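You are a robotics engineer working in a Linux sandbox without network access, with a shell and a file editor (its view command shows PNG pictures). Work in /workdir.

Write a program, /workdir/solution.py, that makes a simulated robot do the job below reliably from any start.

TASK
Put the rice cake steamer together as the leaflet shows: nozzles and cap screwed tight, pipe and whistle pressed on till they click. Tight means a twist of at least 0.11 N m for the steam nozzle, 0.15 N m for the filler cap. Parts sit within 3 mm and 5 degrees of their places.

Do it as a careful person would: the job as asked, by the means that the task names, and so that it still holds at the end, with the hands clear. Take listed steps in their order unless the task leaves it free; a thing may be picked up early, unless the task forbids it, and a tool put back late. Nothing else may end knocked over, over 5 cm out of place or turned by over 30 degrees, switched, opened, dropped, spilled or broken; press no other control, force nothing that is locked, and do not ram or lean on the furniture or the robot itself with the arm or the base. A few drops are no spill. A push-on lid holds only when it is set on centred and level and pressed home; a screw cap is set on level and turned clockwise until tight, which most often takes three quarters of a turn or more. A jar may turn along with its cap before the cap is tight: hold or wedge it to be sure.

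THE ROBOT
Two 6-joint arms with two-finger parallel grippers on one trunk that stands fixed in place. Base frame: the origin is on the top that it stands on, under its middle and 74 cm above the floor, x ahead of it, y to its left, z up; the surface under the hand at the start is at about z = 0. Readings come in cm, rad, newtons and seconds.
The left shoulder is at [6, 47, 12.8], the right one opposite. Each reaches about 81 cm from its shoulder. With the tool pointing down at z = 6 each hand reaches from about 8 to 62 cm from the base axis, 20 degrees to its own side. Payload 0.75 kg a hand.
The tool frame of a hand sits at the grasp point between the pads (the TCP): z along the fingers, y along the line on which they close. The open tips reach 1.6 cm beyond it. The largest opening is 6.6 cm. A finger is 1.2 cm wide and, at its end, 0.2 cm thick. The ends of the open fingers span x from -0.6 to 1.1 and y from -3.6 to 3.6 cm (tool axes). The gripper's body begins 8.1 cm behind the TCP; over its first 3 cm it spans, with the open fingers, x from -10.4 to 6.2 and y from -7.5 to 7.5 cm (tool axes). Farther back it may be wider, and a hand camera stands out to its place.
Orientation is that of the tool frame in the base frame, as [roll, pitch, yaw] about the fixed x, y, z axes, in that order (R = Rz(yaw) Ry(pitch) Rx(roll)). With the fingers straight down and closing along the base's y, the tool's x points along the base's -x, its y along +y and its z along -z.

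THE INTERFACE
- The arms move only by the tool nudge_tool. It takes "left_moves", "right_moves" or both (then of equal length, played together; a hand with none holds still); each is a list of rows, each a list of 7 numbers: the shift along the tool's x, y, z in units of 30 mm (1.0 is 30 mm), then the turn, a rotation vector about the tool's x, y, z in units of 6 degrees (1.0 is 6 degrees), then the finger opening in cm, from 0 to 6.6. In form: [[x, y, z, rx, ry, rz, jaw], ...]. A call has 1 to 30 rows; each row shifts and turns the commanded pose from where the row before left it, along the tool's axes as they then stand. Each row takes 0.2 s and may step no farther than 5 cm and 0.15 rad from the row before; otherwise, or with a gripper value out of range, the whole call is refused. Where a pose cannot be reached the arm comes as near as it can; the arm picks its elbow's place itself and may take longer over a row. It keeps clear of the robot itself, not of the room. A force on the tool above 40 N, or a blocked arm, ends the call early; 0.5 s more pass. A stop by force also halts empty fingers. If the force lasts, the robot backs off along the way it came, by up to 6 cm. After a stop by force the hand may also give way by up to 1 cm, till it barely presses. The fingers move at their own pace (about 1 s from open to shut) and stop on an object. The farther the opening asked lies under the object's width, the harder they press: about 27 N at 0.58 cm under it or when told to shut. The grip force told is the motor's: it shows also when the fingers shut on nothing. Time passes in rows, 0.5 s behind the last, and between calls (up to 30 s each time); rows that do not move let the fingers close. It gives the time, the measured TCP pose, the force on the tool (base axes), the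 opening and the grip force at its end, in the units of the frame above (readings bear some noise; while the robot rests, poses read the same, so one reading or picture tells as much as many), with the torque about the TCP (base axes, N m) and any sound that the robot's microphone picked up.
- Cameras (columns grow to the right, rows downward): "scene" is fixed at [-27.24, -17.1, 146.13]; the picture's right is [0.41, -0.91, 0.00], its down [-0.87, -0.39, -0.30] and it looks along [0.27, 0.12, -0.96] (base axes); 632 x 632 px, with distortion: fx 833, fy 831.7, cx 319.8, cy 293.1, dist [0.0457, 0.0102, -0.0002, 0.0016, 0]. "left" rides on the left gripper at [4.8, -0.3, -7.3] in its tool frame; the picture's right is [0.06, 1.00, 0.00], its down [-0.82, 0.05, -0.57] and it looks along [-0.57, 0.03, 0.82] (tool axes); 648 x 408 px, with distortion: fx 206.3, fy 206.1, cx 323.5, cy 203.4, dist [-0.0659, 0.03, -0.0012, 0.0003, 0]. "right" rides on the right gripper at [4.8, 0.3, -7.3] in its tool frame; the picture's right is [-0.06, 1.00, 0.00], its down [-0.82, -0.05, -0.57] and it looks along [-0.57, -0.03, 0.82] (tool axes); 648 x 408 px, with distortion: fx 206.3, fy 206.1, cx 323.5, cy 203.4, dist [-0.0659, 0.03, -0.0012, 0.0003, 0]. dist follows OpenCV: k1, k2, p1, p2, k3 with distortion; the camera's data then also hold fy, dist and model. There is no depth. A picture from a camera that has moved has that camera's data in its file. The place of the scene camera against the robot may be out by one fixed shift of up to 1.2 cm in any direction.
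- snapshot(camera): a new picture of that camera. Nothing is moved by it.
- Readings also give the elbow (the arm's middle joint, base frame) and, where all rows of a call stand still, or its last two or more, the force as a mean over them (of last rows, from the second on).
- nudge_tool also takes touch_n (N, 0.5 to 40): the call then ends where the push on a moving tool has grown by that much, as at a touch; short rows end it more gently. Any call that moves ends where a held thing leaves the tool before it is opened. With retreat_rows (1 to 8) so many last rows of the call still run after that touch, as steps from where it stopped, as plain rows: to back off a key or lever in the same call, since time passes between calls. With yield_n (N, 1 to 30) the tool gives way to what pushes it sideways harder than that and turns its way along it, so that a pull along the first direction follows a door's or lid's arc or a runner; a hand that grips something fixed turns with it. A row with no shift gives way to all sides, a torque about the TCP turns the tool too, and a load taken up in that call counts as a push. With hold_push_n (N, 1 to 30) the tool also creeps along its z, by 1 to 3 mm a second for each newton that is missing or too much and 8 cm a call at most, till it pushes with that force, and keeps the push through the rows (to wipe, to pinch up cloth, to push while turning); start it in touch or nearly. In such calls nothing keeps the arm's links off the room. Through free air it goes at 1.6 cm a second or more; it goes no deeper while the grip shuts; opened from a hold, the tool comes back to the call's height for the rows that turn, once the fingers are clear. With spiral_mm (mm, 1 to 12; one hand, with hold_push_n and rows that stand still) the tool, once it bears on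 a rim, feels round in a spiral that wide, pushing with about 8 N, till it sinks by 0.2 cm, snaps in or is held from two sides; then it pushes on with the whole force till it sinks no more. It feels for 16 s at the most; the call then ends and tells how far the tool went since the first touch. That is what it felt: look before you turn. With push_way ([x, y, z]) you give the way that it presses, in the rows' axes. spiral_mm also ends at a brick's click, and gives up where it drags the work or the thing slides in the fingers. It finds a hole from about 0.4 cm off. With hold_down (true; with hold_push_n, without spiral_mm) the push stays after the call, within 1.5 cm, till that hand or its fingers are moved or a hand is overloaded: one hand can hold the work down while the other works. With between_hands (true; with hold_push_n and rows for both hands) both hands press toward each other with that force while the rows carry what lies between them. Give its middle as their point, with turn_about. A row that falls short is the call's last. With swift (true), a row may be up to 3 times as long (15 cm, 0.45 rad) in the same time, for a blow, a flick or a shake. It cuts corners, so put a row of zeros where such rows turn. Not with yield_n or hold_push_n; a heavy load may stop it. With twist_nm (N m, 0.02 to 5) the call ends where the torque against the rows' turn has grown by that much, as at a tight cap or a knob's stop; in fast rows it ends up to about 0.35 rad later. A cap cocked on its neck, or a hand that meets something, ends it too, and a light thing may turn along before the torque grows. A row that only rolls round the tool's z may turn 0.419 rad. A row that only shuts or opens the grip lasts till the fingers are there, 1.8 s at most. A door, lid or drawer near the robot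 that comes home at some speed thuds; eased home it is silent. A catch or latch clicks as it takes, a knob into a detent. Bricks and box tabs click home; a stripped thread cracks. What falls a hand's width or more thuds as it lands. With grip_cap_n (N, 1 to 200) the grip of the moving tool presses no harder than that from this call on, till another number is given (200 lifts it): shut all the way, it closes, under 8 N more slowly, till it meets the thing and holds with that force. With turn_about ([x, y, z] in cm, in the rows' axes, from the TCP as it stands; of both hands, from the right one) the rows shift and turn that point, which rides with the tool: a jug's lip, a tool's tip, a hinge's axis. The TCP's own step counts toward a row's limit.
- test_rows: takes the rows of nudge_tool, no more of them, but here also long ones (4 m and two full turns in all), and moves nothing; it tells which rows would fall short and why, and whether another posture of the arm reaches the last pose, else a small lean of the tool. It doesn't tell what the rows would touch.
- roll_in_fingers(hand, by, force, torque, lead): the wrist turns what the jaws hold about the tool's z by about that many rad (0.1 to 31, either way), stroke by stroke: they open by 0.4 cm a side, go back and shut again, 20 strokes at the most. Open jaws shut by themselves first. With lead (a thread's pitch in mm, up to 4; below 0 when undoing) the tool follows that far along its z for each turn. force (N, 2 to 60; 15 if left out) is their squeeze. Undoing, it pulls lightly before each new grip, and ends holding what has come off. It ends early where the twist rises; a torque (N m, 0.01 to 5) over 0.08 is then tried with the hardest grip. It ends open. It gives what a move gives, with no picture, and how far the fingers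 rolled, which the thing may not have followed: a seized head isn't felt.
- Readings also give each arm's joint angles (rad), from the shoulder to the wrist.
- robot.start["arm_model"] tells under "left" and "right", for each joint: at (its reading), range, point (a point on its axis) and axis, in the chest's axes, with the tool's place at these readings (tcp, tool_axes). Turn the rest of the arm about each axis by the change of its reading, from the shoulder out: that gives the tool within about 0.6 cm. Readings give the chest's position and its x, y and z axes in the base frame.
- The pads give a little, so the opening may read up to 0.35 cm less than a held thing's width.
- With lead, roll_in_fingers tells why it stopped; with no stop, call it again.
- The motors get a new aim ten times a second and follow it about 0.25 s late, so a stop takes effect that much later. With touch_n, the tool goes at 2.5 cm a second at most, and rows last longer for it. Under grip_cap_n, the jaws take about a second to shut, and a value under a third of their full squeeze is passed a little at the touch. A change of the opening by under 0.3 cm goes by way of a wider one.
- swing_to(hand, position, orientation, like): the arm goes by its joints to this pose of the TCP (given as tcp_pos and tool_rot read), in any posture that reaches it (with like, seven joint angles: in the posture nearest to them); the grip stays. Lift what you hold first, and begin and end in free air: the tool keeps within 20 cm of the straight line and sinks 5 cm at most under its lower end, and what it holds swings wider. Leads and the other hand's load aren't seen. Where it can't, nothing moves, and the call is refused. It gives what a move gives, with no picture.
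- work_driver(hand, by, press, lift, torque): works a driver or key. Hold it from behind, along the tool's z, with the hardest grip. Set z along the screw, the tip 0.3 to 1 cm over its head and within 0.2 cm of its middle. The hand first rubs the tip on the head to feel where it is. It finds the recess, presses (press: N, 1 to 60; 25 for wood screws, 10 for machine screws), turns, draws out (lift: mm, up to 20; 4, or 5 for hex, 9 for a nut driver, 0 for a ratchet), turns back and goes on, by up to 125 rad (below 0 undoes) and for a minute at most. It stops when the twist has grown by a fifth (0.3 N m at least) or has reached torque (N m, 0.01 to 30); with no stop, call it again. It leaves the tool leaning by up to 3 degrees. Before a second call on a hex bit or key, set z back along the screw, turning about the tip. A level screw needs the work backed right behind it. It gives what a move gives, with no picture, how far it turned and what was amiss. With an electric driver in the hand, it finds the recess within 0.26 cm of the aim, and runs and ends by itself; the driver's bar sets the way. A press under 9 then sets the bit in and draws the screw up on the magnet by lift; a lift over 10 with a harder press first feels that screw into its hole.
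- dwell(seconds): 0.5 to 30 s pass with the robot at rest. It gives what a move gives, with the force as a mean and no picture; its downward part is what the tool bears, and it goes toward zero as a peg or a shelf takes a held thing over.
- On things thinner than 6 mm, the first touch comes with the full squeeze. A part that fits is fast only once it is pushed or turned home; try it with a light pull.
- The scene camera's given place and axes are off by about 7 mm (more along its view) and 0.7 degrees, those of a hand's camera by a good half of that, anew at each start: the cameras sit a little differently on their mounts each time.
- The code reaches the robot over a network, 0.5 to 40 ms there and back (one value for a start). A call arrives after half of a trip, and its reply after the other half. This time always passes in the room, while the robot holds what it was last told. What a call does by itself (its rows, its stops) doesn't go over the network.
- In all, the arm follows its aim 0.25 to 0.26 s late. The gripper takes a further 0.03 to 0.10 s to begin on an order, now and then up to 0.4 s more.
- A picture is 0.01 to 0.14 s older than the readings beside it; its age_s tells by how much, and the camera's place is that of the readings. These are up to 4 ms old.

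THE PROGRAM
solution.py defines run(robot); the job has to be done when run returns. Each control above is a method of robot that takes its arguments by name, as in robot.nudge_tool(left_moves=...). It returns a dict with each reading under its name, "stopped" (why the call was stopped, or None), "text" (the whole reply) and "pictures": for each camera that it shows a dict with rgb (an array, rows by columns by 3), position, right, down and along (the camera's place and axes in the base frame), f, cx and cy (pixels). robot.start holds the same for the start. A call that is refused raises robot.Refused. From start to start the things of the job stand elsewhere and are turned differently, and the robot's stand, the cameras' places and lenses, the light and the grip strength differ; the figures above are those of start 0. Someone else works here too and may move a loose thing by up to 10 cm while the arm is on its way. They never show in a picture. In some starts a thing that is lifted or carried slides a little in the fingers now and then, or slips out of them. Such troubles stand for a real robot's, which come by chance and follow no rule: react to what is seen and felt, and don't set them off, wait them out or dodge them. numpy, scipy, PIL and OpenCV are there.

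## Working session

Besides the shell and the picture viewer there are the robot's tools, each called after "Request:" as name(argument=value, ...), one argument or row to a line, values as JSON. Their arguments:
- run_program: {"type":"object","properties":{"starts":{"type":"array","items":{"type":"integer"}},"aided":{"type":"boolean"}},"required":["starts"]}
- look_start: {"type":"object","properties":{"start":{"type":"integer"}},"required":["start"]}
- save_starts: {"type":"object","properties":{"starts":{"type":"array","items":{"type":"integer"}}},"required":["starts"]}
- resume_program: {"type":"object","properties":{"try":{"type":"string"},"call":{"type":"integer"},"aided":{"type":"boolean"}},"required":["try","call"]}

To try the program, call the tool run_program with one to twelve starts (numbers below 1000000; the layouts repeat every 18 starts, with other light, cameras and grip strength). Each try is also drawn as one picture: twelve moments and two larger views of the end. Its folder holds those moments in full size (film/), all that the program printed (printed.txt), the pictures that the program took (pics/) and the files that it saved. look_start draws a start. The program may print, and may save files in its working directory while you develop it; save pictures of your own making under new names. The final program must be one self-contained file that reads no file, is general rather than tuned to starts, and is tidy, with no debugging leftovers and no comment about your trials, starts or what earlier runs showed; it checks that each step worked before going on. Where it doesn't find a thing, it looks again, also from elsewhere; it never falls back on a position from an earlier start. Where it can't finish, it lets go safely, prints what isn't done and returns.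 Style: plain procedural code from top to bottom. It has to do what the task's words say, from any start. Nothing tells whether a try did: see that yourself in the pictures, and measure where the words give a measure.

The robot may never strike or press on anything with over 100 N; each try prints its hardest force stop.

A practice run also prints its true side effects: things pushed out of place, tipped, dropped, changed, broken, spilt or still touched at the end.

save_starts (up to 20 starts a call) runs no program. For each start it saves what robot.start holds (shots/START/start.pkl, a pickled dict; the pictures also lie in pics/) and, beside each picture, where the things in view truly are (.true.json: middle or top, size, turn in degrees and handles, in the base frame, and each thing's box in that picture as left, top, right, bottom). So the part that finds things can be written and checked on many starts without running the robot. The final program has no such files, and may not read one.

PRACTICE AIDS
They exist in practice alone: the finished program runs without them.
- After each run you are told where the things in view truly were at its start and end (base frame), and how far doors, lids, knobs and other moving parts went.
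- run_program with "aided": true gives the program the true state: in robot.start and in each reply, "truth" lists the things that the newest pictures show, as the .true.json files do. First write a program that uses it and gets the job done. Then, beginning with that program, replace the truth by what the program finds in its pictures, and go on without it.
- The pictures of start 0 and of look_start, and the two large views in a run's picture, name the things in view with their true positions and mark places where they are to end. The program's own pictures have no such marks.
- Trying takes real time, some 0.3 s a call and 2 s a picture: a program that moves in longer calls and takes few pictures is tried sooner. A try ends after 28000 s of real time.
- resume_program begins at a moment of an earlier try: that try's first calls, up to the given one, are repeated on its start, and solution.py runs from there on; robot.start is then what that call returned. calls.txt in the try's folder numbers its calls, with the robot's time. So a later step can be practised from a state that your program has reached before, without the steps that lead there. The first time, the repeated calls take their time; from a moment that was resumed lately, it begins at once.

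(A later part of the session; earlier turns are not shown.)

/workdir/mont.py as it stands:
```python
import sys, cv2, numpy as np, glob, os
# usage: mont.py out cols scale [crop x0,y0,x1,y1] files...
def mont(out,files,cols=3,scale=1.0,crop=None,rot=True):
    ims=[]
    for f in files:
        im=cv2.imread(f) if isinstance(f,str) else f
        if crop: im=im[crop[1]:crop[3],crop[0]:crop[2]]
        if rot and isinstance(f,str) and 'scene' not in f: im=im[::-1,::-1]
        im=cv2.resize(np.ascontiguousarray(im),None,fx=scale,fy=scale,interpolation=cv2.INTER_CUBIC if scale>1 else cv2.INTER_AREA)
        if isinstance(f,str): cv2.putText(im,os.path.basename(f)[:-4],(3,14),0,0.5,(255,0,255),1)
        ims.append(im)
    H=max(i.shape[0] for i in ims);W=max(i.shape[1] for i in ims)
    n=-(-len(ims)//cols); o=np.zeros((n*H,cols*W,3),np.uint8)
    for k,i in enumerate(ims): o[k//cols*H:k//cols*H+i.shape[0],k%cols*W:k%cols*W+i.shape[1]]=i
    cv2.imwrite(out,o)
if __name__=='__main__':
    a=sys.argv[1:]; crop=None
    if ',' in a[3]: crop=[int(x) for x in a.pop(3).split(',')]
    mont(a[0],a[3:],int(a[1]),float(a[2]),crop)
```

```bash
cd /workdir && sed -n 400,760p src/e_steps.py
```

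```text
        settle(arm, pose, 0.06, 0.15)
        measure_grip(arm, look(arm), pushed)
        if norm((holding_pose(arm["held"], seat, yaw, entry_height(seat) + 0.5) - pose)[:3, 3]) < 0.07:
            return


def engage(arm, seat, yaw):
    """Gets a snug part over the end of what it goes onto; where it bears on a rim, it feels round for the way."""
    part, entry = arm["held"], entry_height(seat)

    def entered():
        return held_foot(arm)[2] < seat[2] + max(entry - 0.36, 0.25)

    for _ in range(3):
        before = held_foot(arm) - seat  # dev
        dip(arm, held_foot(arm)[2] - seat[2] - max(entry - 0.75, -0.2))
        trace("  dip", before, held_foot(arm) - seat, "entry %.2f" % entry, world["heard"])
        if not entered():
            down = (-tool_now(arm)[2, :3]).tolist()
            still = {arm["hand"] + "_moves": [[0] * 7] * 3}
            note(call("nudge_tool", **still, hold_push_n=3, spiral_mm=3, push_way=down))
            aim_afresh(arm)
            if not clicked():
                measure_grip(arm, look(arm), pushed=True)
            trace("  spiral", held_foot(arm) - seat, world["heard"])
        if entered() or clicked():
            return
        go(arm, holding_pose(part, seat, yaw, entry + 1), pace=0.6)
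        hover(arm, seat, yaw, pushed=True)
    raise Trouble("the %s does not go on" % part["kind"])


def lower(arm, seat, yaw):
    """Lowers the held part onto a seat; one that clicks is pressed as hard as the grip allows."""
    part = arm["held"]
    kind = part["kind"]
    clicks = kind in CLICKING and bool(stack(seat))
    hover(arm, seat, yaw)
    world["heard"] = ""
    if kind in SNUG and stack(seat):
        engage(arm, seat, yaw)
    tips = apply(holding_pose(part, seat, yaw), finger(1, arm["width"]))[:, 2].min()
    up = max(-0.15, DECK + 0.15 - tips)
    for push in (1, 4, 8) if clicks else (1,):
        if not clicked():
            go(arm, holding_pose(part, seat, yaw, up), pace=0.3, push=push)
            trace("  push", push, held_foot(arm) - seat, world["heard"])
    if clicks and clicked():
        return
    measure_grip(arm, look(arm), pushed=True)
    tilt = norm((tool_now(arm) @ part["grip"])[:2, 2])
    trace("  lowered", held_foot(arm) - seat, "to %.2f tilt %.2f" % (up, tilt), world["heard"])
    if held_foot(arm)[2] > seat[2] + max(up, 0) + (0.7 if clicks else 0.35) or tilt > 0.12:
        raise Trouble("the %s did not go home" % kind)


def clicked():
    return "snap" in world["heard"] or "click" in world["heard"]


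def press(fitting):
    """Presses on the top of a part with the fingertips, ever harder until it clicks."""
    kind, seat = fitting["kind"], fitting["seat"]
    arm = nearest_arm(fitting)

    def pose_at(yaw, up):
        return frame(foot_of(fitting) + [0, 0, height(kind) + up], pointing(yaw)) @ frame([-0.35, 0, -1.55])

    take_over(arm)
    yaw = best_yaw(arm, lambda yaw: [pose_at(yaw, 3), pose_at(yaw, 0)], 1, stack(seat), YAWS)
    if yaw is None:
        raise Trouble("the hand has no room to press the %s" % kind)
    arm["jaw"] = 3
    travel(arm, pose_at(yaw, 3))
    track_boiler(look(arm), seat)
    set_jaw(arm, 2 * SHAPES[kind]["bore"])
    settle(arm, pose_at(yaw, 1.1), 0.05, 0.15)
    world["heard"] = ""
    for depth in (1.5, 0.5, 0.5, 0.4, 0.4):
        dip(arm, depth)
        trace("  press", (tool_now(arm) - pose_at(yaw, 0))[:3, 3], world["heard"])
        if clicked():
            break
    go(arm, pose_at(yaw, 3), pace=0.8)
    if not clicked():
        raise Trouble("the %s did not click" % kind)


def let_go(arm):
    part = arm["held"]
    part["foot"] = apply(tool_now(arm), part["grip"][:3, 3])
    part.pop("axis", None)
    set_jaw(arm, opening_for(part["kind"]))
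    arm["held"] = None
    go(arm, raised(tool_now(arm), clearance(part["kind"]) + 1), pace=1.2)


def set_down(arm):
    """Stands the held part on a free spot of the boiler. One that is held on its head is laid on its side,
    from where it can be picked up the right way round."""
    part = arm["held"]
    tilt = np.radians(180 - SHAPES[name_of(part)].get("lies", 90)) if "upturned" in part["kind"] else 0
    tilt *= np.sign(-part["grip"][0, 2])

    def pose_at(spot, yaw, up=0):
        foot = apply(world["boiler"], spot)
        pose = frame(foot, turn(pointing(yaw) @ [0, tilt, 0])) @ frame(-foot) @ holding_pose(part, spot, yaw)
        return raised(pose, DECK + up - lowest_point(part["kind"], pose @ part["grip"]))

    for spot in spare_spots(part["kind"]):
        yaw = best_yaw(arm, lambda yaw: [pose_at(spot, yaw, 3), pose_at(spot, yaw)], arm["width"] + 1, [], YAWS)
        if yaw is not None:
            travel(arm, pose_at(spot, yaw, 3))
            settle(arm, pose_at(spot, yaw, 0.6), 0.3, 0.15)
            go(arm, pose_at(spot, yaw), pace=0.3)
            let_go(arm)
            return forget(part)
    raise Trouble("there is no room to set the %s down" % part["kind"])


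def shows(view, fitting):
    """Whether a picture shows a fitting at its place. One that covers a thread must fit better than the bare thread."""
    below = [thing for thing in stack(fitting["at"]) if thing is not fitting][-1]
    bare = fitting["kind"] in THREADS and locate(view, below["kind"], foot_of(below), 1)
    hit = locate(view, fitting["kind"], foot_of(fitting), 1)
    trace("  sits", fitting["kind"], hit and ((hit.foot - foot_of(fitting))[:2], np.round(hit[2:], 2)))
    return (bool(hit) and hit.quality > max(0.42, bare.quality if bare else 0)
            and norm(hit.foot - foot_of(fitting)) < 0.45
            and tinted(view, fitting["part"], frame(hit.foot), np.zeros((1, 3)))[0] > 0.4)


def sits(fitting, views):
    """Whether one of the pictures shows the fitting at its place, or else a new one from close by."""
    return any(shows(view, fitting) for view in chain(views, close_ups(fitting)))


def put_on(step):
    """Gets a part onto its seat, setting it down for a new grip first if the hand cannot get there as it holds it."""
    kind = step["part"]
    seat = step["at"] = step["seat"] + [0, 0, THREADS[kind][0] if kind in THREADS else 0]
    for _ in range(3):
        if not arms[world["busy"]]["held"]:
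            fetch(kind, seat, step["vain"])
        arm = arms[world["busy"]]
        part = arm["held"]
        if part["kind"] != kind:
            raise Trouble("the %s is upside down" % kind)
        for goal in [seat] + spare_spots(kind):
            yaw = carry(arm, goal)
            if yaw is not None:
                break
            step["vain"].append((arm["hand"], part["lean"]))
        else:
            raise Trouble("the hand has no room at the place of the %s" % kind)
        lower(arm, goal, yaw)
        let_go(arm)
        if goal is seat:
            step.update(turned=0, fast=clicked() if kind in CLICKING else kind not in THREADS)
            placed = kind in CLICKING and step["fast"] or sits(step, [look(arm)])
            forget(part)
            if placed:
                return world["fittings"].append(step)
            break
        part["foot"][2] = DECK
    raise Trouble("the %s does not show at its place" % kind)


def draw_back(kind):
    """After a trouble: draws back, with the part only if the fingers really have it."""
    arm = arms[world["busy"]]
    if arm["held"]:
        arm["held"]["troubles"] += 1
        set_jaw(arm, 0, GRIPS[kind][2])
        if not grips(arm, kind):
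            forget(arm["held"])
            arm["held"] = None
    if not arm["held"]:
        set_jaw(arm, min(6.6, max(arm["width"] + 0.6, opening_for(kind))))
    for pose in (raised(tool_now(arm), up) for up in (5, 3, 1)):
        if norm(reach_of(arm, pose)) < 59.5 and attainable(arm, pose):
            move(arm, pose, pace=1)
            return


# ---------------------------------------------------------------- screwing

STROKE, THREAD = 180, 1080  # degrees that the wrist turns at a time, and that a thread takes


def stroke(arm, pose, fitting):
    """Turns a gripped part clockwise by up to a stroke. Returns whether it has come down onto its seat."""
    kind, seat, start, q = fitting["kind"], fitting["seat"], arm["q"][5], posture(arm, pose)
    first = fitting["turned"] == 0
    way = np.sign(posture(arm, raised(pose, -0.5)) - q) * [0, 1, 0, 0, 0, 0] * first
    rolls = start + arm["clockwise"] * np.radians(np.r_[np.arange(9, STROKE, 9), STROKE, STROKE])
    reply = send(arm, [np.r_[(q + lead(arm, q, way, 2 * first))[:5], roll] for roll in rolls], twist_nm=0.1)
    fitting["turned"] += np.degrees(arm["q"][5] - start) * arm["clockwise"]
    fitting["at"] = seat + [0, 0, THREADS[kind][0] * max(0, 1 - fitting["turned"] / THREAD)]
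    seen, quality, _ = fit([look(arm)], kind, frame(foot_of(fitting)), np.array([0.2, 0.2, 0.3, 0.02, 0.02, 0]), WIDE)
    trace("  stroke %.0f" % fitting["turned"], apply(inv(world["boiler"]), seen[:3, 3]) - seat, "q %.2f" % quality, reply[arm["hand"] + "_ft_torque"][2], world["heard"])
    if quality > 0.45:
        world["boiler"] = frame((seen[:3, 3] - foot_of(fitting)) * [0.7, 0.7, 0]) @ world["boiler"]
    down = seen[2, 3] < seat[2] + 0.2 or fitting["turned"] > 0.9 * THREAD
    return bool(reply["stopped"] and down) or fitting["turned"] > 1.06 * THREAD


def nip(arm, torque):
    """Turns a gripped part on by small steps. Returns whether its twist has risen well over the given one."""
    command, start = inverse(arm, arm["aim"], arm["q"]), tool_now(arm)
    for _ in range(25):
        command[5] += arm["clockwise"] * np.radians(2)
        twist = send(arm, [command] * 2)[arm["hand"] + "_ft_torque"][2]
        if norm((tool_now(arm) - start)[:3, 3]) > 0.3:
            break
        if twist > torque + 0.17:  # the wrist's own friction shows in the reading
            trace("  nip", _, twist, world["heard"])
            return True
    trace("  nip FAILED", _, twist, (tool_now(arm) - start)[:3, 3])
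    return False


def screw(fitting):
    """Turns a part that rests on its thread until it is down on its seat and resists."""
    kind, seat = fitting["kind"], fitting["seat"]
    arm = nearest_arm(fitting)

    def pose_at(yaw):
        return grasp_pose(fitting, yaw, along=0)

    take_over(arm)
    yaw = best_yaw(arm, lambda yaw: [raised(pose_at(yaw), 4)] + [pose_at(yaw - d) for d in range(0, STROKE + 1, 30)],
                   opening_for(kind), stack(seat), YAWS)
    if yaw is None:
        raise Trouble("the hand has no room to turn the %s" % kind)
    arm["jaw"] = opening_for(kind)
    travel(arm, raised(pose_at(yaw), clearance(kind) + 1))
    if track_boiler(look(arm), seat)[0] == 0:
        raise Trouble("the %s is not in sight" % kind)
    seated = False
    for _ in range(16):
        settle(arm, pose_at(yaw), 0.08, 0.15)
        set_jaw(arm, 0, 25 if seated else 18)
        if not grips(arm, kind):
            raise Trouble("the fingers did not close on the %s" % kind)
        tight = seated and nip(arm, THREADS[kind][1])
        seated = not seated and stroke(arm, pose_at(yaw), fitting)
        set_jaw(arm, opening_for(kind))
        if tight:
            fitting["at"] = seat
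            go(arm, raised(tool_now(arm), clearance(kind) + 1), pace=1.2)
            return
    raise Trouble("the %s does not get tight" % kind)


# ---------------------------------------------------------------- the job

def fitted(step):
    return any(fitting is step for fitting in world["fittings"])


def undone(steps):
    return [step for step in steps if not (fitted(step) and step["fast"])]


def unfit(step):
    world["fittings"] = [fitting for fitting in world["fittings"] if fitting is not step]


def inspect(arm):
    """Looks the boiler over. Moulds and lids, which only stand on it, count as lost where they do not show."""
    views = find_boiler(arm)
    for fitting in in_sight():
        while fitting["kind"] in STOCK["left"] and not sits(fitting, views):
            trace("LOST", fitting["kind"], fitting["at"])
            unfit(fitting)
            fitting = stack(fitting["at"])[-1]


def recover(step):
    """After a trouble: finds out anew where the boiler is, and whether the part is in the hand, in place or loose."""
    kind = step["part"]
    hand, arm = "left" if kind in STOCK["left"] else "right", arms[world["busy"]]
    draw_back(kind)
    if arm["held"] and (arm["held"]["troubles"] > 3 or arm["held"]["kind"] != kind):
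        set_down(arm)
    if not arm["held"]:
        inspect(arm)
        placed = (fitted(step) or kind in missing(hand)) and sits(step, [])
        unfit(step)
        if placed:
            world["fittings"].append(step)
        if missing(hand) or not placed:
            take_stock(hand)


def assemble(steps):
    """Does the first step that is not done, over and over, until a last look shows all parts in place."""
    step, troubles, troubled = steps[0], 0, False
    while troubles < 10:
        try:
            if troubled:
                recover(step)
                troubled = False
            if not undone(steps):
                inspect(arms[world["busy"]])
                if not undone(steps):
                    return
                take_stock("left")
            step = undone(steps)[0]
            mark("s%d" % (len(steps) - len(undone(steps))))
            if not fitted(step):
                put_on(step)
            if not step["fast"]:
                (screw if step["part"] in THREADS else press)(step)
                step["fast"] = True
            troubles = max(troubles - 2, 0)
        except Trouble as trouble:
            print("Trouble:", trouble)
            trace("TROUBLE", trouble)
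            troubles, troubled = troubles + 1, True
    raise Trouble("the %s could not be put on" % step["part"])


def withdraw():
    """Sets down what the hand still holds, and takes the hand away."""
    arm = arms[world["busy"]]
    try:
        if arm["held"]:
            draw_back(arm["held"]["kind"])
        if arm["held"]:
            set_down(arm)
    except Trouble as trouble:
        print("The part could not be set down properly:", trouble)
    try:
        set_jaw(arm, min(6.6, arm["width"] + 1))
        arm["held"] = None
        park(arm)
    except Trouble as trouble:
        print("The hand could not be withdrawn:", trouble)


def run(robot):
    set_up(robot)
    steps = [dict(part=kind, kind="ringed neck" if kind == "ring" else kind, seat=np.r_[place, DECK + level],
                  at=np.r_[place, DECK + level], vain=[], turned=0, fast=kind not in (*THREADS, *CLICKING))
             for kind, place, level in JOB]
    try:
        for arm in arms.values():
            aim_afresh(arm)
            park(arm)
        for hand in ("left", "right"):
            survey(arms[hand])
        for hand in ("right", "left"):
            if missing(hand):
                take_stock(hand)
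        assemble(steps)
    except Exception as trouble:
        print("Stopped: %s. Not done: %s." % (trouble, ", ".join(step["part"] for step in undone(steps)) or "nothing"))
        trace("GAVE UP" if isinstance(trouble, Trouble) else "CRASH", __import__("traceback").format_exc()[-500:])
    withdraw()
```

```bash
cd /workdir && ls runs | tail -5; ls runs/051*; d=$(ls -d runs/051*/*130202* runs/051*130202* 2>/dev/null | head -1); echo $d; ls $d | head; cat $d/printed.txt; cat around.py; cat final.py
```

```text
051_start555555
051_start681234
051_start77773
051_start802401
051_start999983
runs/051_start1207:
calls.txt
film
film.png
pics
printed.txt
solution.py

runs/051_start130202:
calls.txt
film
film.png
pics
printed.txt
solution.py

runs/051_start20418:
calls.txt
film
film.png
pics
printed.txt
solution.py

runs/051_start250009:
calls.txt
film
film.png
pics
printed.txt
solution.py

runs/051_start314159:
calls.txt
film
film.png
pics
printed.txt
solution.py

runs/051_start402654:
calls.txt
film
film.png
pics
printed.txt
solution.py

runs/051_start5531:
calls.txt
film
film.png
pics
printed.txt
solution.py

runs/051_start555555:
calls.txt
film
film.png
pics
printed.txt
solution.py

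runs/051_start681234:
calls.txt
film
film.png
pics
printed.txt
solution.py

runs/051_start77773:
calls.txt
film
film.png
pics
printed.txt
solution.py

runs/051_start802401:
calls.txt
film
film.png
pics
printed.txt
solution.py

runs/051_start999983:
calls.txt
film
film.png
pics
printed.txt
solution.py
runs/051_start130202
calls.txt
film
film.png
pics
printed.txt
solution.py
Trouble: the cap is not where it was
Trouble: the right hand was stopped on its way (stopped in row 3 (right hand): the force on the tool passed its limit at 47 N (the readings are from after the stop); the commanded pose is now the measured one)
Trouble: the cap does not show at its place
Trouble: the right hand was stopped on its way (stopped in row 5 (right hand): the held thing left the tool; the commanded pose is now the measured one)
import sys,glob,json
from mont import mont
# around.py run call before after : pictures around a call
def pics(run):
    calls=[l.split() for l in open(f'runs/{run}/calls.txt')]
    snaps=[int(c[0]) for c in calls if c[3]=='snapshot']
    files=sorted([f for f in glob.glob(f'runs/{run}/pics/*.png') if not f.split('/')[-1].startswith('000')],key=lambda f:int(f.split('/')[-1].split('_')[0]))
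    assert len(snaps)==len(files),(len(snaps),len(files))
    return list(zip(snaps,files))
if __name__=='__main__':
    out=[]
    for spec in sys.argv[1:]:
        run,call,b,a=spec.split(':'); P=pics(run); k=sum(c<int(call) for c,_ in P)
        sel=P[k-int(b):k+int(a)]; out+=[f for _,f in sel]
        for c,f in sel: d=json.load(open(f[:-3]+'json')); print(run,c,f.split('/')[-1],d['position'],d['along'])
    mont('/tmp/a.png',out,4,0.6)
# builds the final program: src/*.py without the development lines
import glob,re,ast,sys
s=''.join(open(f).read() for f in sorted(glob.glob('/workdir/src/*.py')))
s=''.join(l for l in s.splitlines(True) if not re.match(r'\s*(trace|mark)\(',l) and not l.rstrip().endswith('# dev'))
assert not re.search(r'\b(trace|mark)\(',s)
tree=ast.parse(s)
out=sys.argv[1] if len(sys.argv)>1 else '/workdir/solution.py'
open(out,'w').write(s)
loads=[n.id for n in ast.walk(tree) if isinstance(n,ast.Name) and isinstance(n.ctx,ast.Load)]
for n in tree.body:
    names=[n.name] if isinstance(n,(ast.FunctionDef,ast.ClassDef)) else [m.id for m in ast.walk(n) if isinstance(m,ast.Name) and isinstance(m.ctx,ast.Store)] if isinstance(n,ast.Assign) else [a.asname or a.name for a in getattr(n,'names',[])]
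    for k in names:
        if k not in loads and k not in('run','_'): print('unused',k)
    if isinstance(n,ast.FunctionDef):
        L={m.id for m in ast.walk(n) if isinstance(m,ast.Name) and isinstance(m.ctx,ast.Load)}
        S={m.id for m in ast.walk(n) if isinstance(m,ast.Name) and isinstance(m.ctx,ast.Store)}|{a.arg for a in n.args.args}
        if S-L-{'_'}: print('unused in',n.name,S-L-{'_'})
import builtins,symtable
top={x.get_name() for x in symtable.symtable(s,'s','exec').get_symbols() if x.is_assigned() or x.is_imported() or x.is_namespace()}
def walk(t):
    for x in t.get_symbols():
        if x.is_global() and x.get_name() not in top and not hasattr(builtins,x.get_name()): print('UNDEFINED',x.get_name(),t.get_name())
    for c in t.get_children(): walk(c)
walk(symtable.symtable(s,'s','exec'))
print(len(s.splitlines()),'lines; over 120:',[i+1 for i,l in enumerate(s.splitlines()) if len(l)>120])
```

```bash
cd /workdir && cat src/b_vision.py src/c_calib.py | head -340
```

```text
# ---------------------------------------------------------------- seeing

NARROW, WIDE = (2.5, 1.5, 1.25), (6, 3, 1.5, 1.25)  # how far to look for edges, round by round (pixels)
Hit = namedtuple("Hit", "foot axis quality free colour")


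def pixels(view, points):
    """Where points of the base frame show in a picture."""
    X = apply(view["to_camera"], points)
    depth = np.maximum(X[..., 2], 0.5)
    x, y = np.clip(X[..., 0] / depth, -3, 3), np.clip(X[..., 1] / depth, -3, 3)
    k1, k2, p1, p2, k3 = view["dist"]
    r2 = x * x + y * y
    gain = 1 + r2 * (k1 + r2 * (k2 + r2 * k3))
    return np.stack([view["f"] * (x * gain + 2 * p1 * x * y + p2 * (r2 + 2 * x * x)) + view["cx"],
                     view["fy"] * (y * gain + p1 * (r2 + 2 * y * y) + 2 * p2 * x * y) + view["cy"]], -1)


def sample(image, uv, how=cv2.INTER_LINEAR):
    count = uv.size // 2
    grid = np.resize(uv.astype(np.float32), (count // 256 + 1, 256, 2))
    values = cv2.remap(image, grid, None, how).reshape(-1, *image.shape[2:])
    return values[:count].reshape(*uv.shape[:-1], *image.shape[2:])


def circle(r, z, count):
    angle = np.linspace(0, 2 * np.pi, count, endpoint=False)
    return np.c_[r * np.cos(angle), r * np.sin(angle), np.full(count, z)]


def finger(side, width):
    """Points on the edges of one finger in the tool frame."""
    tip, waist, root = (1.55, -0.15, 0.9, 0.15), (-3, -0.9, 1.9, 1.85), (-6, -1.5, 2.4, 3.4)
    layers = np.r_[np.linspace(tip, waist, 4), np.linspace(waist, root, 3)[1:]]
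    return np.array([[x, side * (width / 2 + out), z] for z, back, front, thick in layers
                     for x in np.linspace(back, front, 3) for out in (0, thick)])


def hull(kind, pose):
    return apply(pose, np.vstack([circle(radius(kind), z, 8) for z in (0, height(kind))]))


def blot(view, points):
    """Marks what some points enclose in a picture as hidden."""
    hull = cv2.convexHull(pixels(view, points).astype(np.int32))
    cv2.fillConvexPoly(view["free"], hull, 0)
    cv2.polylines(view["free"], [hull], True, 0, 7)


def view_from(arm, tool, width):
    """The hand camera at a tool pose, with the mask of what the fingers leave free."""
    eye = tool @ true_mount(arm)
    view = dict(arm["lens"], tool=tool, eye=eye, to_camera=inv(eye), free=np.zeros(arm["lens"]["size"], np.uint8))
    view["free"][3:-3, 3:-3] = 1
    for side in (-1, 1):
        blot(view, apply(tool, finger(side, width)))
    return view


def develop(arm, view):
    """Gives a picture its calibrated pose and its colour layers."""
    view.update(view_from(arm, true_tool(arm, view["q"]), view["width"]))
    R, G, B = cv2.split(view["rgb"] / arm["white"].astype(np.float32))
    view["layers"] = np.dstack([(R + G + B) / 5, (R - G) * 1.2, (R + G) / 2 - B])
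    view["tint"] = np.dstack([np.log((R + 6) / (G + 6)), np.log((G + 6) / (B + 6)), view["rgb"].max(2)])
    return view


def look(arm):
    view = dict(call("snapshot", camera=arm["hand"])["pictures"][arm["hand"]])
    view.update(q=inverse(arm, camera_pose(view) @ inv(arm["mount"]), arm["q"]), width=arm["width"])
    return develop(arm, view)


def outline(kind, eye):
    """Points and tangents of the edges of a part that show from eye, all in the part's frame."""
    shape = SHAPES[kind]
    wall, bore, top = np.array(shape["wall"]), shape["bore"], height(kind)
    rims = [(r, z, k in shape["rims"]) for k, (r, z) in enumerate(wall)] + [(bore, top, True)] * (bore > 0)
    if eye[2] < 0:
        rims = [(wall[0, 0], 0, True)] + rims[1:] + [(shape.get("socket"), 0, True)] * ("socket" in shape)
    points, tangents, creases = [], [], []
    for r, z, crease in rims:
        points.append(circle(r, z, int(14 + 24 * r)))
        tangents.append(np.cross([0, 0, 1 / r], points[-1]))
        creases += [crease] * len(points[-1])
    for (r0, z0), (r1, z1) in zip(wall, wall[1:]):
        cosine = (r0 + (r1 - r0) / (z1 - z0) * (eye[2] - z0)) / (norm(eye[:2]) + 1e-6)
        if z1 - z0 > 0.25 and abs(cosine) < 1:
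            count = int(1 + 4 * (z1 - z0))
            for angle in np.arctan2(eye[1], eye[0]) + np.arccos(cosine) * np.array([1, -1]):
                A, B = (np.array([r * np.cos(angle), r * np.sin(angle), z]) for r, z in ((r0, z0), (r1, z1)))
                points.append(A + (np.arange(count)[:, None] + 0.5) / count * (B - A))
                tangents.append(np.tile((B - A) / norm(B - A), (count, 1)))
                creases += [False] * count
    points, tangents = np.vstack(points), np.vstack(tangents)
    sight = (points - eye) / norm(points - eye, axis=1)[:, None]
    steps = np.geomspace(0.06, 7, 22)
    X = points[:, None] + np.r_[-steps, steps][:, None] * sight[:, None]
    r, z = np.hypot(X[..., 0], X[..., 1]), X[..., 2]
    solid = (z > 0.005) & (z < top - 0.005) & (r < np.interp(z, wall[:, 1], wall[:, 0]) - 0.005) & (r > bore * 1.01)
    shows = ~solid[:, :22].any(1) & (~solid[:, 22:].any(1) | creases)
    return points[shows], tangents[shows]


def contour(view, kind, pose):
    """The outline of a part at pose: its points in the part's frame, their pixels and normals."""
    points, tangents = outline(kind, apply(inv(pose), view["eye"][:3, 3]))
    uv = pixels(view, apply(pose, points))
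    along = pixels(view, apply(pose, points + 0.02 * tangents)) - uv
    return points, uv, along[:, ::-1] * [1, -1] / (norm(along, axis=1)[:, None] + 1e-9)


def colour_match(kind, tint):
    """From 0 to 1: how like the colour of a part these pixels are. Glare may be anything."""
    trust = np.clip(tint[..., 2:] / 150, 0.45, 1)  # shade has a colour of its own
    off = ((trust * (tint[..., :2] - SHAPES[kind]["tint"][:2]) / SHAPES[kind]["tint"][2:]) ** 2).sum(-1)
    return np.maximum(1 / (1 + off ** 2), 0.4 * (tint[..., 2] > 250))


def tinted(view, kind, pose, shifts):
    """The share of a part's body that has its colour, for each shift of the pose."""
    shape = SHAPES[kind]
    wall = np.array(shape["wall"])
    body = np.vstack([circle(0.6 * np.interp(z, wall[:, 1], wall[:, 0]) + 0.4 * shape["bore"], z, 8)
                      for z in np.array([0.2, 0.55, 0.9]) * height(kind)])
    uv = pixels(view, apply(pose, body) + shifts[:, None])
    free = sample(view["free"], uv)
    return (colour_match(kind, sample(view["tint"], uv)) * free).sum(1) / np.maximum(free.sum(1), 10)


def nearest_edges(view, uv, normals, reach):
    """Distance along each normal to the likeliest edge, and that edge's strength."""
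    steps = np.arange(-reach - 1, reach + 1.01, 0.25)
    line = uv[:, None] + steps[:, None] * normals[:, None]
    along = normals[:, None, ::-1] * [1, -1]
    profile = sum(sample(view["layers"], line + k * along, cv2.INTER_CUBIC) for k in (-0.8, 0, 0.8)) / 3
    slope, steps = norm(profile[:, 6:] - profile[:, :-6], axis=2), steps[4:-4]
    before, here, after = slope[:, :-2], slope[:, 1:-1], slope[:, 2:]
    merit = ((here >= after) & (here > before)) * np.sqrt(here) * np.exp(-0.5 * (steps / reach) ** 2)
    best = np.arange(len(uv)), merit.argmax(1)
    shift = 0.125 * (before - after) / np.minimum(before - 2 * here + after, -1e-6)
    return steps[best[1]] + np.clip(shift[best], -0.2, 0.2), here[best] * (merit[best] > 0)


def edge_terms(view, kind, pose, reach):
    """For each point of a part's outline: whether it is free, how it moves with the part's pose, how far its
    likeliest edge is and how strong, and how near counts as on it."""
    middle = frame([0, 0, height(kind) / 2])
    points, uv, normals = contour(view, kind, pose)
    nudged = [pose @ middle @ frame(d[:3], turn(d[3:])) @ inv(middle) for d in 1e-3 * np.eye(6)]
    J = np.array([((pixels(view, apply(T, points)) - uv) * normals).sum(1) for T in nudged]).T * 1e3
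    tolerance = np.hypot(0.75, 0.03 * view["f"] / norm((pose @ middle - view["eye"])[:3, 3]))
    return (sample(view["free"], uv, cv2.INTER_NEAREST) > 0, J, *nearest_edges(view, uv, normals, reach),
            np.full(len(uv), tolerance))


def fit(views, kind, pose, slack, reaches=NARROW):
    """Moves a part's pose onto the edges in the pictures. slack: how far it may shift and turn along and
    about its own axes. Returns the pose, the share of its free outline that met an edge, and the free share."""
    middle = frame([0, 0, height(kind) / 2])
    first, change = pose @ middle, np.zeros(6)
    for reach in reaches:
        free, *terms = map(np.concatenate, zip(*(edge_terms(view, kind, pose, reach) for view in views)))
        if free.sum() < 12:
            return pose, 0, 0
        J, gaps, strength, tolerance = (term[free] for term in terms)
        J, step = J * slack, np.zeros(6)
        for _ in range(4):
            miss = gaps - J @ step
            weight = strength / (strength + 15) / (1 + (2 * miss / reach) ** 2)
            step = np.linalg.solve((J.T * weight) @ J + np.eye(6), (J.T * weight) @ gaps - change)
        change += step
        pose = first @ frame((change * slack)[:3], turn((change * slack)[3:])) @ inv(middle)
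    return pose, np.mean(strength / (strength + 6) / (1 + (miss / tolerance) ** 2)), free.mean()


def outline_match(view, kind, pose, shifts, probe=1.3):
    """How well a part's outline lies on edges, to within probe pixels, for each shift of the pose."""
    points, _, normals = contour(view, kind, pose)
    thin = 1 + len(points) // 60
    uv, normals = pixels(view, apply(pose, points[::thin]) + shifts[:, None]), probe * normals[::thin]
    across, along = (norm(sample(view["layers"], uv + d) - sample(view["layers"], uv - d), axis=2)
                     for d in (normals, normals[:, ::-1] * [1, -1]))
    free = sample(view["free"], uv, cv2.INTER_NEAREST)
    return (free * (across - along) / (across + along + 15)).sum(1) / np.maximum(free.sum(1), 0.7 * len(normals))


def grid(span, step):
    ticks = np.arange(-np.floor(span / step), span / step + 1e-6) * step
    return np.array([[x, y, 0] for x in ticks for y in ticks])


def locate(view, kind, near, span=1.5, axis=None):
    """Finds a part within span of a place: an upright one at that height, or one whose axis is about as given."""
    pose = frame(near, tipping(UP if axis is None else axis))
    shifts = grid(span, norm(near - view["eye"][:3, 3]) / view["f"] * 1.6)
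    colour = tinted(view, kind, pose, shifts)
    shifts, colour = shifts[colour >= 0.3], colour[colour >= 0.3]
    edge = outline_match(view, kind, pose, shifts) if len(shifts) else np.zeros(1)
    if edge.max() <= 0.15:
        return None
    slack = np.array([1, 1, 0, 0, 0, 0] if axis is None else [0.1, 0.1, 0.1, 0.02, 0.02, 0])
    pose, quality, free = fit([view], kind, frame(shifts[np.argmax(edge * np.sqrt(colour))]) @ pose, slack)
    hit = Hit(pose[:3, 3], pose[:3, 2], quality, free, tinted(view, kind, pose, np.zeros((1, 3)))[0])
    return hit if hit.quality > 0.3 and hit.free > 0.6 and hit.colour > 0.3 else None


def detect(view, kind, z, span=24):
    """Feet of all upright parts of a kind that stand at height z in the picture, the clearest first."""
    tiles = grid(span, 3) + np.r_[view["eye"][:2, 3], z]
    tiles = tiles[norm(tiles - view["eye"][:3, 3], axis=1) < 36]
    tiles = tiles[sample(view["free"], pixels(view, tiles + [0, 0, height(kind) / 2]), cv2.INTER_NEAREST) > 0]
    tiles = tiles[tinted(view, kind, np.eye(4), (tiles[:, None] + grid(1.5, 0.5)).reshape(-1, 3))
                  .reshape(len(tiles), -1).max(1) > 0.25] if len(tiles) else tiles
    found = []
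    for hit in sorted(filter(None, (locate(view, kind, tile, 1.6) for tile in tiles)), key=lambda hit: -hit.quality):
        if all(norm(hit.foot - other.foot) > 1.6 * radius(kind) for other in found):
            found.append(hit)
    return found


# ---------------------------------------------------------------- finding the boiler, calibrating

def match_boiler(view, stretch):
    """Finds the pattern of the boiler's fittings anywhere in a picture whose scale may be out by stretch.
    Returns the boiler's pose and the pairs of fitting and seen foot, or None."""
    fittings = in_sight()
    seen = {}
    for fitting in fittings:
        key = fitting["kind"], round(fitting["at"][2], 1)
        seen[key] = seen.get(key) or detect(view, *key)[:9]
    pairs = [(k, hit.foot, hit.quality) for k, fitting in enumerate(fittings)
             for hit in seen[fitting["kind"], round(fitting["at"][2], 1)]]
    index, quality = np.array([p[0] for p in pairs]), np.array([p[2] for p in pairs])
    model = np.array([complex(*fittings[k]["at"][:2]) for k in index])
    found = np.array([complex(*p[1][:2]) for p in pairs])
    best = (0, None)
    for i, j in zip(*np.nonzero(index[:, None] < index)):
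        factor = (found[j] - found[i]) / (model[j] - model[i])
        if abs(abs(factor) - 1) < stretch and abs(np.angle(factor)) < 0.9:
            origin = found[i] - factor * model[i]
            merit = quality * np.maximum(1 - (abs(origin + factor * model - found) / (0.3 + 4 * stretch)) ** 2, 0)
            chosen = [np.argmax(merit * (index == k)) for k in set(index[merit > 0])]
            if len(chosen) >= 3 and np.ptp(model[chosen].real) > 1 and merit[chosen].sum() > max(best[0], 1.5):
                best = merit[chosen].sum(), (planar(origin.real, origin.imag, np.angle(factor)),
                                             [(fittings[index[n]], pairs[n][1]) for n in chosen])
    return best[1]


def sighting(view, thing, foot):
    return view, thing, pixels(view, foot + [0, 0, height(thing["kind"]) / 2])


def adjust(arm, sightings, parts):
    """Fits the arm's errors, the boiler's pose and the places of the parts to all sightings at once.
    Returns what is left over, in pixels."""
    spread = np.r_[np.radians([1, 3, 3, 3, 3, 3]), 0.7, 0.4, 0.12, 0.4, 0.4, 0.4, np.radians([0.5, 0.5, 0.5])]
    views = list({id(view): view for view, _, _ in sightings}.values())

    def misses(x):
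        arm["errors"], world["boiler"] = x[:15] * spread, planar(*x[15:18])
        for part, place in zip(parts, x[18:].reshape(-1, 2)):
            part["foot"] = np.r_[place, part["foot"][2]]
        for view in views:
            view["to_camera"] = inv(true_tool(arm, view["q"]) @ true_mount(arm))
        return np.ravel([sighting(view, thing, foot_of(thing))[2] - uv for view, thing, uv in sightings])

    B = world["boiler"]
    x = np.concatenate([arm["errors"] / spread, B[:2, 3], [np.arctan2(B[1, 0], B[0, 0])]]
                       + [part["foot"][:2] for part in parts])
    for scale in (5, 1.5, 0.6):
        weight = 1 / np.sqrt(1 + (misses(x) / scale) ** 2) if scale < 5 else 1
        x = least_squares(lambda x: np.r_[misses(x) * weight, 0.3 * x[:15]], x, loss="soft_l1", ftol=1e-3).x
    left = norm(misses(x).reshape(-1, 2), axis=1)
    for view in views:
        develop(arm, view)
    return left


def gather(views, stock, heights, apart, known=()):
    """The parts that several pictures agree on, to within apart; stock names each kind and how many to look for."""
    clusters = []
    for kind, level in ((kind, level) for kind in stock for level in heights(kind)):
        for foot, _, quality, *_ in (hit for view in views for hit in detect(view, kind, level)):
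            same = [cluster for cluster in clusters
                    if (cluster["kind"], cluster["foot"][2]) == (kind, level) and norm(cluster["foot"] - foot) < apart]
            if same:
                same[0]["merit"] += quality ** 3
            elif on_boiler(foot) == (level == DECK):
                clusters.append(dict(kind=kind, foot=np.r_[foot[:2], level], merit=quality ** 3))
    parts = []
    for cluster in sorted(clusters, key=lambda c: -c["merit"]):
        if (cluster["merit"] > 0.2 and sum(p["kind"] == cluster["kind"] for p in parts) < stock[cluster["kind"]]
                and all(norm((foot_of(p) - cluster["foot"])[:2]) > 2 for p in [*parts, *known])):
            parts.append(cluster)
    return parts


def on_boiler(point):
    return bool((abs(apply(inv(world["boiler"]), point)[:2]) < BODY[1, :2]).all())


def sight_all(views, things):
    """Every clear sighting of the things in the pictures."""
    return [sighting(view, thing, hit.foot) for view in views for thing in things
            if norm(foot_of(thing) - view["eye"][:3, 3]) < 36
            for hit in [locate(view, thing["kind"], foot_of(thing), 0.6)]
            if hit and hit.quality > 0.42 and hit.free > 0.85]


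def solve_survey(arm, mat_views, boiler_views, stock):
    """Calibrates an arm from its survey pictures. Returns the loose parts, or None if they disagree."""
    views = mat_views + boiler_views
    colours = np.vstack([view["rgb"][:160:4, ::4].reshape(-1, 3) for view in views]).astype(float)
    colours = colours[colours.max(1) < 245]
    colours = colours[colours.min(1) >= np.percentile(colours.min(1), 70)]
    arm["white"] = np.median(colours / colours[:, 1:2], axis=0)
    matches = [(view, match_boiler(develop(arm, view), 0.15)) for view in boiler_views]
    matches = [(view, *match) for view, match in matches if match]
    if len(matches) < 3:
        return None
    middle = np.median([pose[:2, 3] for _, pose, _ in matches], axis=0)
    matches = sorted((m for m in matches if norm(m[1][:2, 3] - middle) < 5), key=lambda m: -len(m[2]))
    if len(matches) < 3:
        return None
    world["boiler"] = matches[0][1]
    adjust(arm, [sighting(view, *pair) for view, _, pairs in matches for pair in pairs], [])
    parts = gather([develop(arm, view) for view in mat_views], stock, lambda kind: [MAT * (1 + (kind == "ring"))], 1.0)
    for _ in range(2):
        sightings = sight_all([develop(arm, view) for view in views], world["fittings"] + parts)
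        parts = [part for part in parts if any(thing is part for _, thing, _ in sightings)]
        left = adjust(arm, sightings, parts)
    trace("calibrated", np.percentile(left, [50, 90]), len(left), np.degrees(arm["errors"][:6]))
    return parts if np.sum(left < 1) > 25 else None
```

```bash
cd /workdir && grep -n -i -E "stop|force" runs/051_start130202/calls.txt | head; sed -n 1,5p runs/051_start130202/calls.txt | cut -c1-250; awk 'NR>=95 && NR<=175' runs/051_start130202/calls.txt | cut -c1-170
```

```text
1 0.8 s swing_to
2 3.3 s nudge_tool
3 4.0 s swing_to
4 7.7 s nudge_tool
5 8.8 s nudge_tool
95 161.7 s nudge_tool
96 161.7 s snapshot
97 161.7 s test_rows
98 165.1 s nudge_tool
99 165.1 s snapshot
100 172.9 s test_rows
101 175.4 s nudge_tool
102 175.4 s snapshot
103 177.0 s nudge_tool
104 177.0 s snapshot
105 178.6 s nudge_tool
106 179.7 s nudge_tool
107 180.8 s nudge_tool
108 181.9 s nudge_tool
109 183.1 s nudge_tool
110 184.1 s nudge_tool
111 184.8 s swing_to
112 187.0 s nudge_tool
113 189.1 s nudge_tool
114 189.1 s test_rows
115 192.6 s nudge_tool
116 192.6 s snapshot
117 194.0 s test_rows
118 195.5 s nudge_tool
119 195.5 s snapshot
120 197.4 s test_rows
121 200.9 s nudge_tool
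122 200.9 s snapshot
123 201.0 s test_rows
124 204.3 s nudge_tool
125 204.3 s snapshot
126 204.3 s test_rows
127 207.3 s nudge_tool
128 207.3 s snapshot
129 207.3 s test_rows
130 209.2 s nudge_tool
131 209.2 s snapshot
132 209.3 s test_rows
133 212.6 s nudge_tool
134 212.6 s snapshot
135 213.0 s test_rows
136 215.5 s nudge_tool
137 215.5 s snapshot
138 217.1 s nudge_tool
139 218.2 s nudge_tool
140 219.3 s nudge_tool
141 220.5 s nudge_tool
142 220.5 s snapshot
143 222.0 s nudge_tool
144 223.1 s nudge_tool
145 224.3 s nudge_tool
146 226.0 s nudge_tool
147 227.5 s nudge_tool
148 227.5 s snapshot
149 228.2 s test_rows
150 235.3 s nudge_tool
151 235.4 s snapshot
152 236.7 s nudge_tool
153 237.8 s nudge_tool
154 239.0 s nudge_tool
155 240.1 s nudge_tool
156 241.2 s nudge_tool
157 241.2 s snapshot
158 243.4 s nudge_tool
159 260.7 s nudge_tool
160 261.4 s swing_to
161 261.4 s snapshot
162 263.0 s nudge_tool
163 263.0 s snapshot
164 264.4 s nudge_tool
165 266.1 s nudge_tool
166 266.1 s snapshot
167 270.9 s nudge_tool
168 270.9 s test_rows
169 274.1 s nudge_tool
170 274.1 s snapshot
171 274.1 s test_rows
172 276.7 s nudge_tool
173 276.7 s snapshot
174 276.7 s test_rows
175 280.5 s nudge_tool
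```

```bash
cd /workdir && cat src/c_hunt.py; ls shots | head -30; cat shots/0/*scene*.true.json | head -c 2500
```

```text
# ---------------------------------------------------------------- making out a part that lies anyhow

def seen_from(view, points):
    """Whether points lie in the free part of a picture, near enough and not behind the boiler."""
    eye, ends = (apply(inv(world["boiler"]), p) for p in (view["eye"][:3, 3], points))
    crossings = (np.array([-BODY[1], BODY[1]]) - eye) / (ends - eye + 1e-9)[..., None, :]
    enters, leaves = crossings.min(-2).max(-1), crossings.max(-2).min(-1)
    return ((sample(view["free"], pixels(view, points), cv2.INTER_NEAREST) > 0) & (norm(ends - eye, axis=-1) < 42)
            & ((enters > leaves) | (enters > 1) | (leaves < 0)))


def masked(view, things, beyond=np.inf):
    """A picture with those of the things blotted out that are nearer than beyond."""
    view = dict(view, free=view["free"].copy())
    for thing in things:
        points = hull(thing["kind"], pose_of(thing))
        if apply(view["to_camera"], points)[:, 2].min() > 2 and norm(middle_of(thing) - view["eye"][:3, 3]) < beyond:
            blot(view, points)
    return view


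def footing(point):
    """The range of heights in which a part about a point may come to rest: on the table, the boiler or a fitting."""
    ground = DECK * on_boiler(point)
    tops = [fitting["at"][2] + height(fitting["kind"]) for fitting in world["fittings"]
            if norm((foot_of(fitting) - point)[:2]) < radius(fitting["kind"])]
    return ground - 1, max([ground + 2] + [top + 0.3 for top in tops])


def suspects(views, kind):
    """Places where the pictures agree on something of a part's colour and size, the likeliest first."""
    cells = np.moveaxis(np.mgrid[-5:54, -56:57, 0.5:20], 0, -1)
    votes, voters = np.zeros((2, *cells.shape[:3]))
    for view in views:
        likely = colour_match(kind, view["tint"])
        if SHAPES[kind]["tint"] == STEEL:  # grey says little, but the part stands out from what it lies on
            grey = np.log(view["tint"][..., 2] + 10).astype(np.float32)
            likely = likely * np.minimum(2.5 * abs(grey - cv2.blur(grey, (41, 41))), 1)
        sees = seen_from(masked(view, world["parts"] + world["fittings"]), cells)
        votes += sees * sample(cv2.blur(likely, (5, 5)), pixels(view, cells))
        voters += sees
    size = max(height(kind) / 4, radius(kind) / 2)
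    near, around = (gaussian_filter(votes / (voters + 1), sigma, mode="constant") for sigma in (size, 2.5 * size))
    score = near - around
    peaks = (score == maximum_filter(score, 3)) & (score > 0.1 * score.max())
    places = cells[peaks][np.argsort(-score[peaks])]
    room = room_at(places)
    return [place for place in places[(room[:, :-1].min(1) > 0) & (room[:, -1] > -3)]
            if place[2] < footing(place)[1] + max(height(kind) / 2, radius(kind)) + 0.5]


def attitudes(kind):
    """Directions in which the axis of a part at rest may point: up, leaning, or on its side."""
    lies, step = SHAPES[kind].get("lies", 90), 12 if height(kind) > 4 else 18
    tilts = [0] if "upturned" in kind else [0, 12, 24, 36, lies - 13, lies] + [lies + 13] * (kind not in TUBES)
    return np.array([turn([0, 0, yaw]) @ turn([0, tilt, 0]) @ UP for tilt in np.radians(tilts)
                     for yaw in np.linspace(0, 2 * np.pi, 1 + int(360 * np.sin(tilt) / step), endpoint=False)])


def lowest_point(kind, pose):
    return min(apply(pose, circle(r, z, 24))[:, 2].min() for r, z in SHAPES[kind]["wall"])


def rests(kind, pose):
    low, high = footing(apply(pose, UP * height(kind) / 2))
    return low < lowest_point(kind, pose) < high


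def examine(views, kind, middle):
    """The part that best explains the pictures about a place, with the merit of its fit."""
    others = [thing for thing in world["parts"] + world["fittings"] if norm(middle_of(thing) - middle) > 0.1]
    views = [masked(view, others, norm(view["eye"][:3, 3] - middle)) for view in views]
    views = sorted((view for view in views if seen_from(view, middle[None])[0]),
                   key=lambda view: norm(view["eye"][:3, 3] - middle))[:5]
    axes, shifts, guesses = attitudes(kind), np.array(list(product(np.arange(-1.5, 1.6, 0.5), repeat=3))), []
    for axis in axes if len(views) > 1 else []:
        pose = frame(middle - axis * height(kind) / 2, tipping(axis))
        colour = np.mean([tinted(view, kind, pose, shifts) for view in views], axis=0)
        best = np.argsort(-colour)[:len(shifts) if SHAPES[kind]["tint"] == STEEL else 60]
        if colour.max() > 0.3:
            merit = colour[best] * sum(outline_match(view, kind, pose, shifts[best], 3) for view in views[:3])
            guesses.append((merit.max() + (axis[2] == 1), frame(shifts[best[merit.argmax()]]) @ pose))
    part = dict(kind=kind, foot=middle, merit=0)
    for _, guess in sorted(guesses, key=lambda guess: -guess[0])[:14]:
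        tips = 0.2 * (guess[2, 2] < 1)
        pose, quality, free = fit(views, kind, guess, np.array([0.5, 0.5, 0.5, tips, tips, 0]), (6, 4) + WIDE[1:])
        foot, axis = pose[:3, 3], pose[:3, 2]
        upright, at_rest = axis[2] > 0.995, np.max(axes @ axis) > np.cos(np.radians(12)) and rests(kind, pose)
        merit = (quality - 0.02 * (not upright)) * (free > 0.4) * at_rest
        if merit > part["merit"] and tinted(views[0], kind, pose, np.zeros((1, 3)))[0] > 0.3:
            part = dict(kind=kind, foot=foot, axis=axis, merit=merit)
            if upright:
                del part["axis"]
                foot[2] = next((level for level in levels(kind) if abs(level - foot[2]) < 0.25), foot[2])
    return part


def make_out(views, kind, middle):
    """Like examine, but the part may also stand on its head. A cap that does so fits either shape."""
    part = examine(views, kind, middle)
    if "upturned " + kind in SHAPES:
        other = dict(examine(views, "upturned " + kind, middle), part=kind)
        if other["merit"] > max(part["merit"] - 0.08 * (kind == "cap"), 0.5):
            return other
    return part


def levels(kind):
    """The heights at which a loose part may stand; the ring starts out on a rib."""
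    return [MAT, 0, DECK] + [2 * MAT] * (kind == "ring")
0
1
10
100
104
107
11
110
111
112
12
13
14
15
16
17
2
3
4
5
6
7
77
79
8
82
86
89
9
91cat: 'shots/0/*scene*.true.json': No such file or directory
```

```bash
cd /workdir && python3 around.py 051_start130202:111:3:9; ls shots/0 shots/0/pics; cat shots/0/pics/*scene*.true.json | head -c 3000
```

```text
051_start130202 99 118_right.png [8.97, -29.97, 25.36] [-0.3868, 0.4401, -0.8103]
051_start130202 102 122_right.png [7.13, -33.02, 15.3] [0.1384, 0.7814, -0.6086]
051_start130202 104 124_right.png [7.14, -33.08, 11.81] [0.1319, 0.7825, -0.6085]
051_start130202 116 137_right.png [14.91, -8.33, 27.99] [0.0854, 0.5658, -0.8201]
051_start130202 119 141_right.png [13.13, -2.09, 24.88] [0.1871, 0.5491, -0.8145]
051_start130202 122 144_right.png [18.19, -27.92, 28.09] [0.5927, -0.0789, -0.8015]
051_start130202 125 148_right.png [14.11, -34.8, 21.59] [0.5819, 0.5847, -0.5652]
051_start130202 128 151_right.png [18.32, -26.23, 27.19] [0.0867, 0.3259, -0.9415]
051_start130202 131 154_right.png [8.35, -26.02, 26.01] [0.0893, 0.3349, -0.938]
051_start130202 134 157_right.png [8.95, -29.77, 24.61] [-0.3767, 0.4074, -0.832]
051_start130202 137 161_right.png [9.69, -32.86, 14.77] [-0.1714, 0.7359, -0.655]
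051_start130202 142 166_right.png [9.67, -32.81, 11.56] [-0.1731, 0.752, -0.636]
shots/0:
pics
start.pkl

shots/0/pics:
000_left.json
000_left.png
000_left.true.json
000_right.json
000_right.png
000_right.true.json
000_scene.json
000_scene.png
000_scene.true.json
{"time_s": 0.0, "things": [{"name": "boiler", "centre": [18.2, -1.2, 5.1], "size": [32.6, 15.0, 10.2], "yaw": -88.0, "tilt": 0, "foot_top_z": [0.0, 10.2], "box": [262, 198, 445, 337]}, {"name": "bamboo mould", "centre": [25.2, 30.8, 4.3], "size": [4.1, 4.1, 7.0], "yaw": 83.0, "tilt": 0, "foot_top_z": [0.8, 7.8], "box": [195, 150, 223, 186]}, {"name": "mould lid", "centre": [24.2, 22.9, 2.4], "size": [4.2, 4.2, 3.1], "yaw": 83.0, "tilt": 0, "foot_top_z": [0.8, 3.9], "box": [236, 183, 258, 205]}, {"name": "bamboo mould", "centre": [17.9, 31.7, 4.3], "size": [4.1, 4.1, 7.0], "yaw": 83.0, "tilt": 0, "foot_top_z": [0.8, 7.8], "box": [172, 182, 201, 218]}, {"name": "mould lid", "centre": [16.9, 23.8, 2.4], "size": [4.2, 4.2, 3.1], "yaw": 83.0, "tilt": 0, "foot_top_z": [0.8, 3.9], "box": [214, 215, 237, 237]}, {"name": "bamboo mould", "centre": [10.5, 32.6, 4.3], "size": [4.1, 4.1, 7.0], "yaw": 83.0, "tilt": 0, "foot_top_z": [0.8, 7.8], "box": [149, 214, 179, 249]}, {"name": "mould lid", "centre": [9.5, 24.7, 2.4], "size": [4.2, 4.2, 3.1], "yaw": 83.0, "tilt": 0, "foot_top_z": [0.8, 3.9], "box": [192, 248, 215, 270]}, {"name": "bamboo mould", "centre": [3.2, 33.5, 4.3], "size": [4.1, 4.1, 7.0], "yaw": 83.0, "tilt": 0, "foot_top_z": [0.8, 7.8], "box": [125, 249, 156, 283]}, {"name": "mould lid", "centre": [2.2, 25.6, 2.4], "size": [4.2, 4.2, 3.1], "yaw": 83.0, "tilt": 0, "foot_top_z": [0.8, 3.9], "box": [169, 280, 190, 303]}, {"name": "sealing ring", "centre": [4.8, -33.0, 1.9], "size": [3.8, 3.8, 0.5], "yaw": 86.0, "tilt":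 0, "foot_top_z": [1.6, 2.1], "box": [481, 399, 504, 422]}, {"name": "steam nozzle", "centre": [27.5, -26.6, 2.1], "size": [4.0, 4.0, 2.6], "yaw": 86.0, "tilt": 0, "foot_top_z": [0.8, 3.4], "box": [492, 271, 515, 294]}, {"name": "steam nozzle", "centre": [20.2, -26.1, 2.1], "size": [4.0, 4.0, 2.6], "yaw": 86.0, "tilt": 0, "foot_top_z": [0.8, 3.4], "box": [474, 305, 498, 328]}, {"name": "steam nozzle", "centre": [12.8, -25.6, 2.1], "size": [4.0, 4.0, 2.6], "yaw": 86.0, "tilt": 0, "foot_top_z": [0.8, 3.4], "box": [456, 341, 480, 364]}, {"name": "steam nozzle", "centre": [5.4, -25.0, 2.1], "size": [4.0, 4.0, 2.6], "yaw": 86.0, "tilt": 0, "foot_top_z": [0.8, 3.4], "box": [437, 378, 462, 401]}, {"name": "filler cap", "centre": [12.2, -33.5, 1.8], "size": [3.8, 3.8, 2.0], "yaw": 86.0, "tilt": 0, "foot_top_z": [0.8, 2.8], "box": [498, 362, 523, 385]}, {"name": "whistle pipe", "centre": [27.0, -34.6, 4.1], "size": [1.3, 1.3, 6.5], "yaw": 86.0, "tilt": 0, "foot_top_z": [0.8, 7.3], "box": [540, 289, 557, 307]}]}
```

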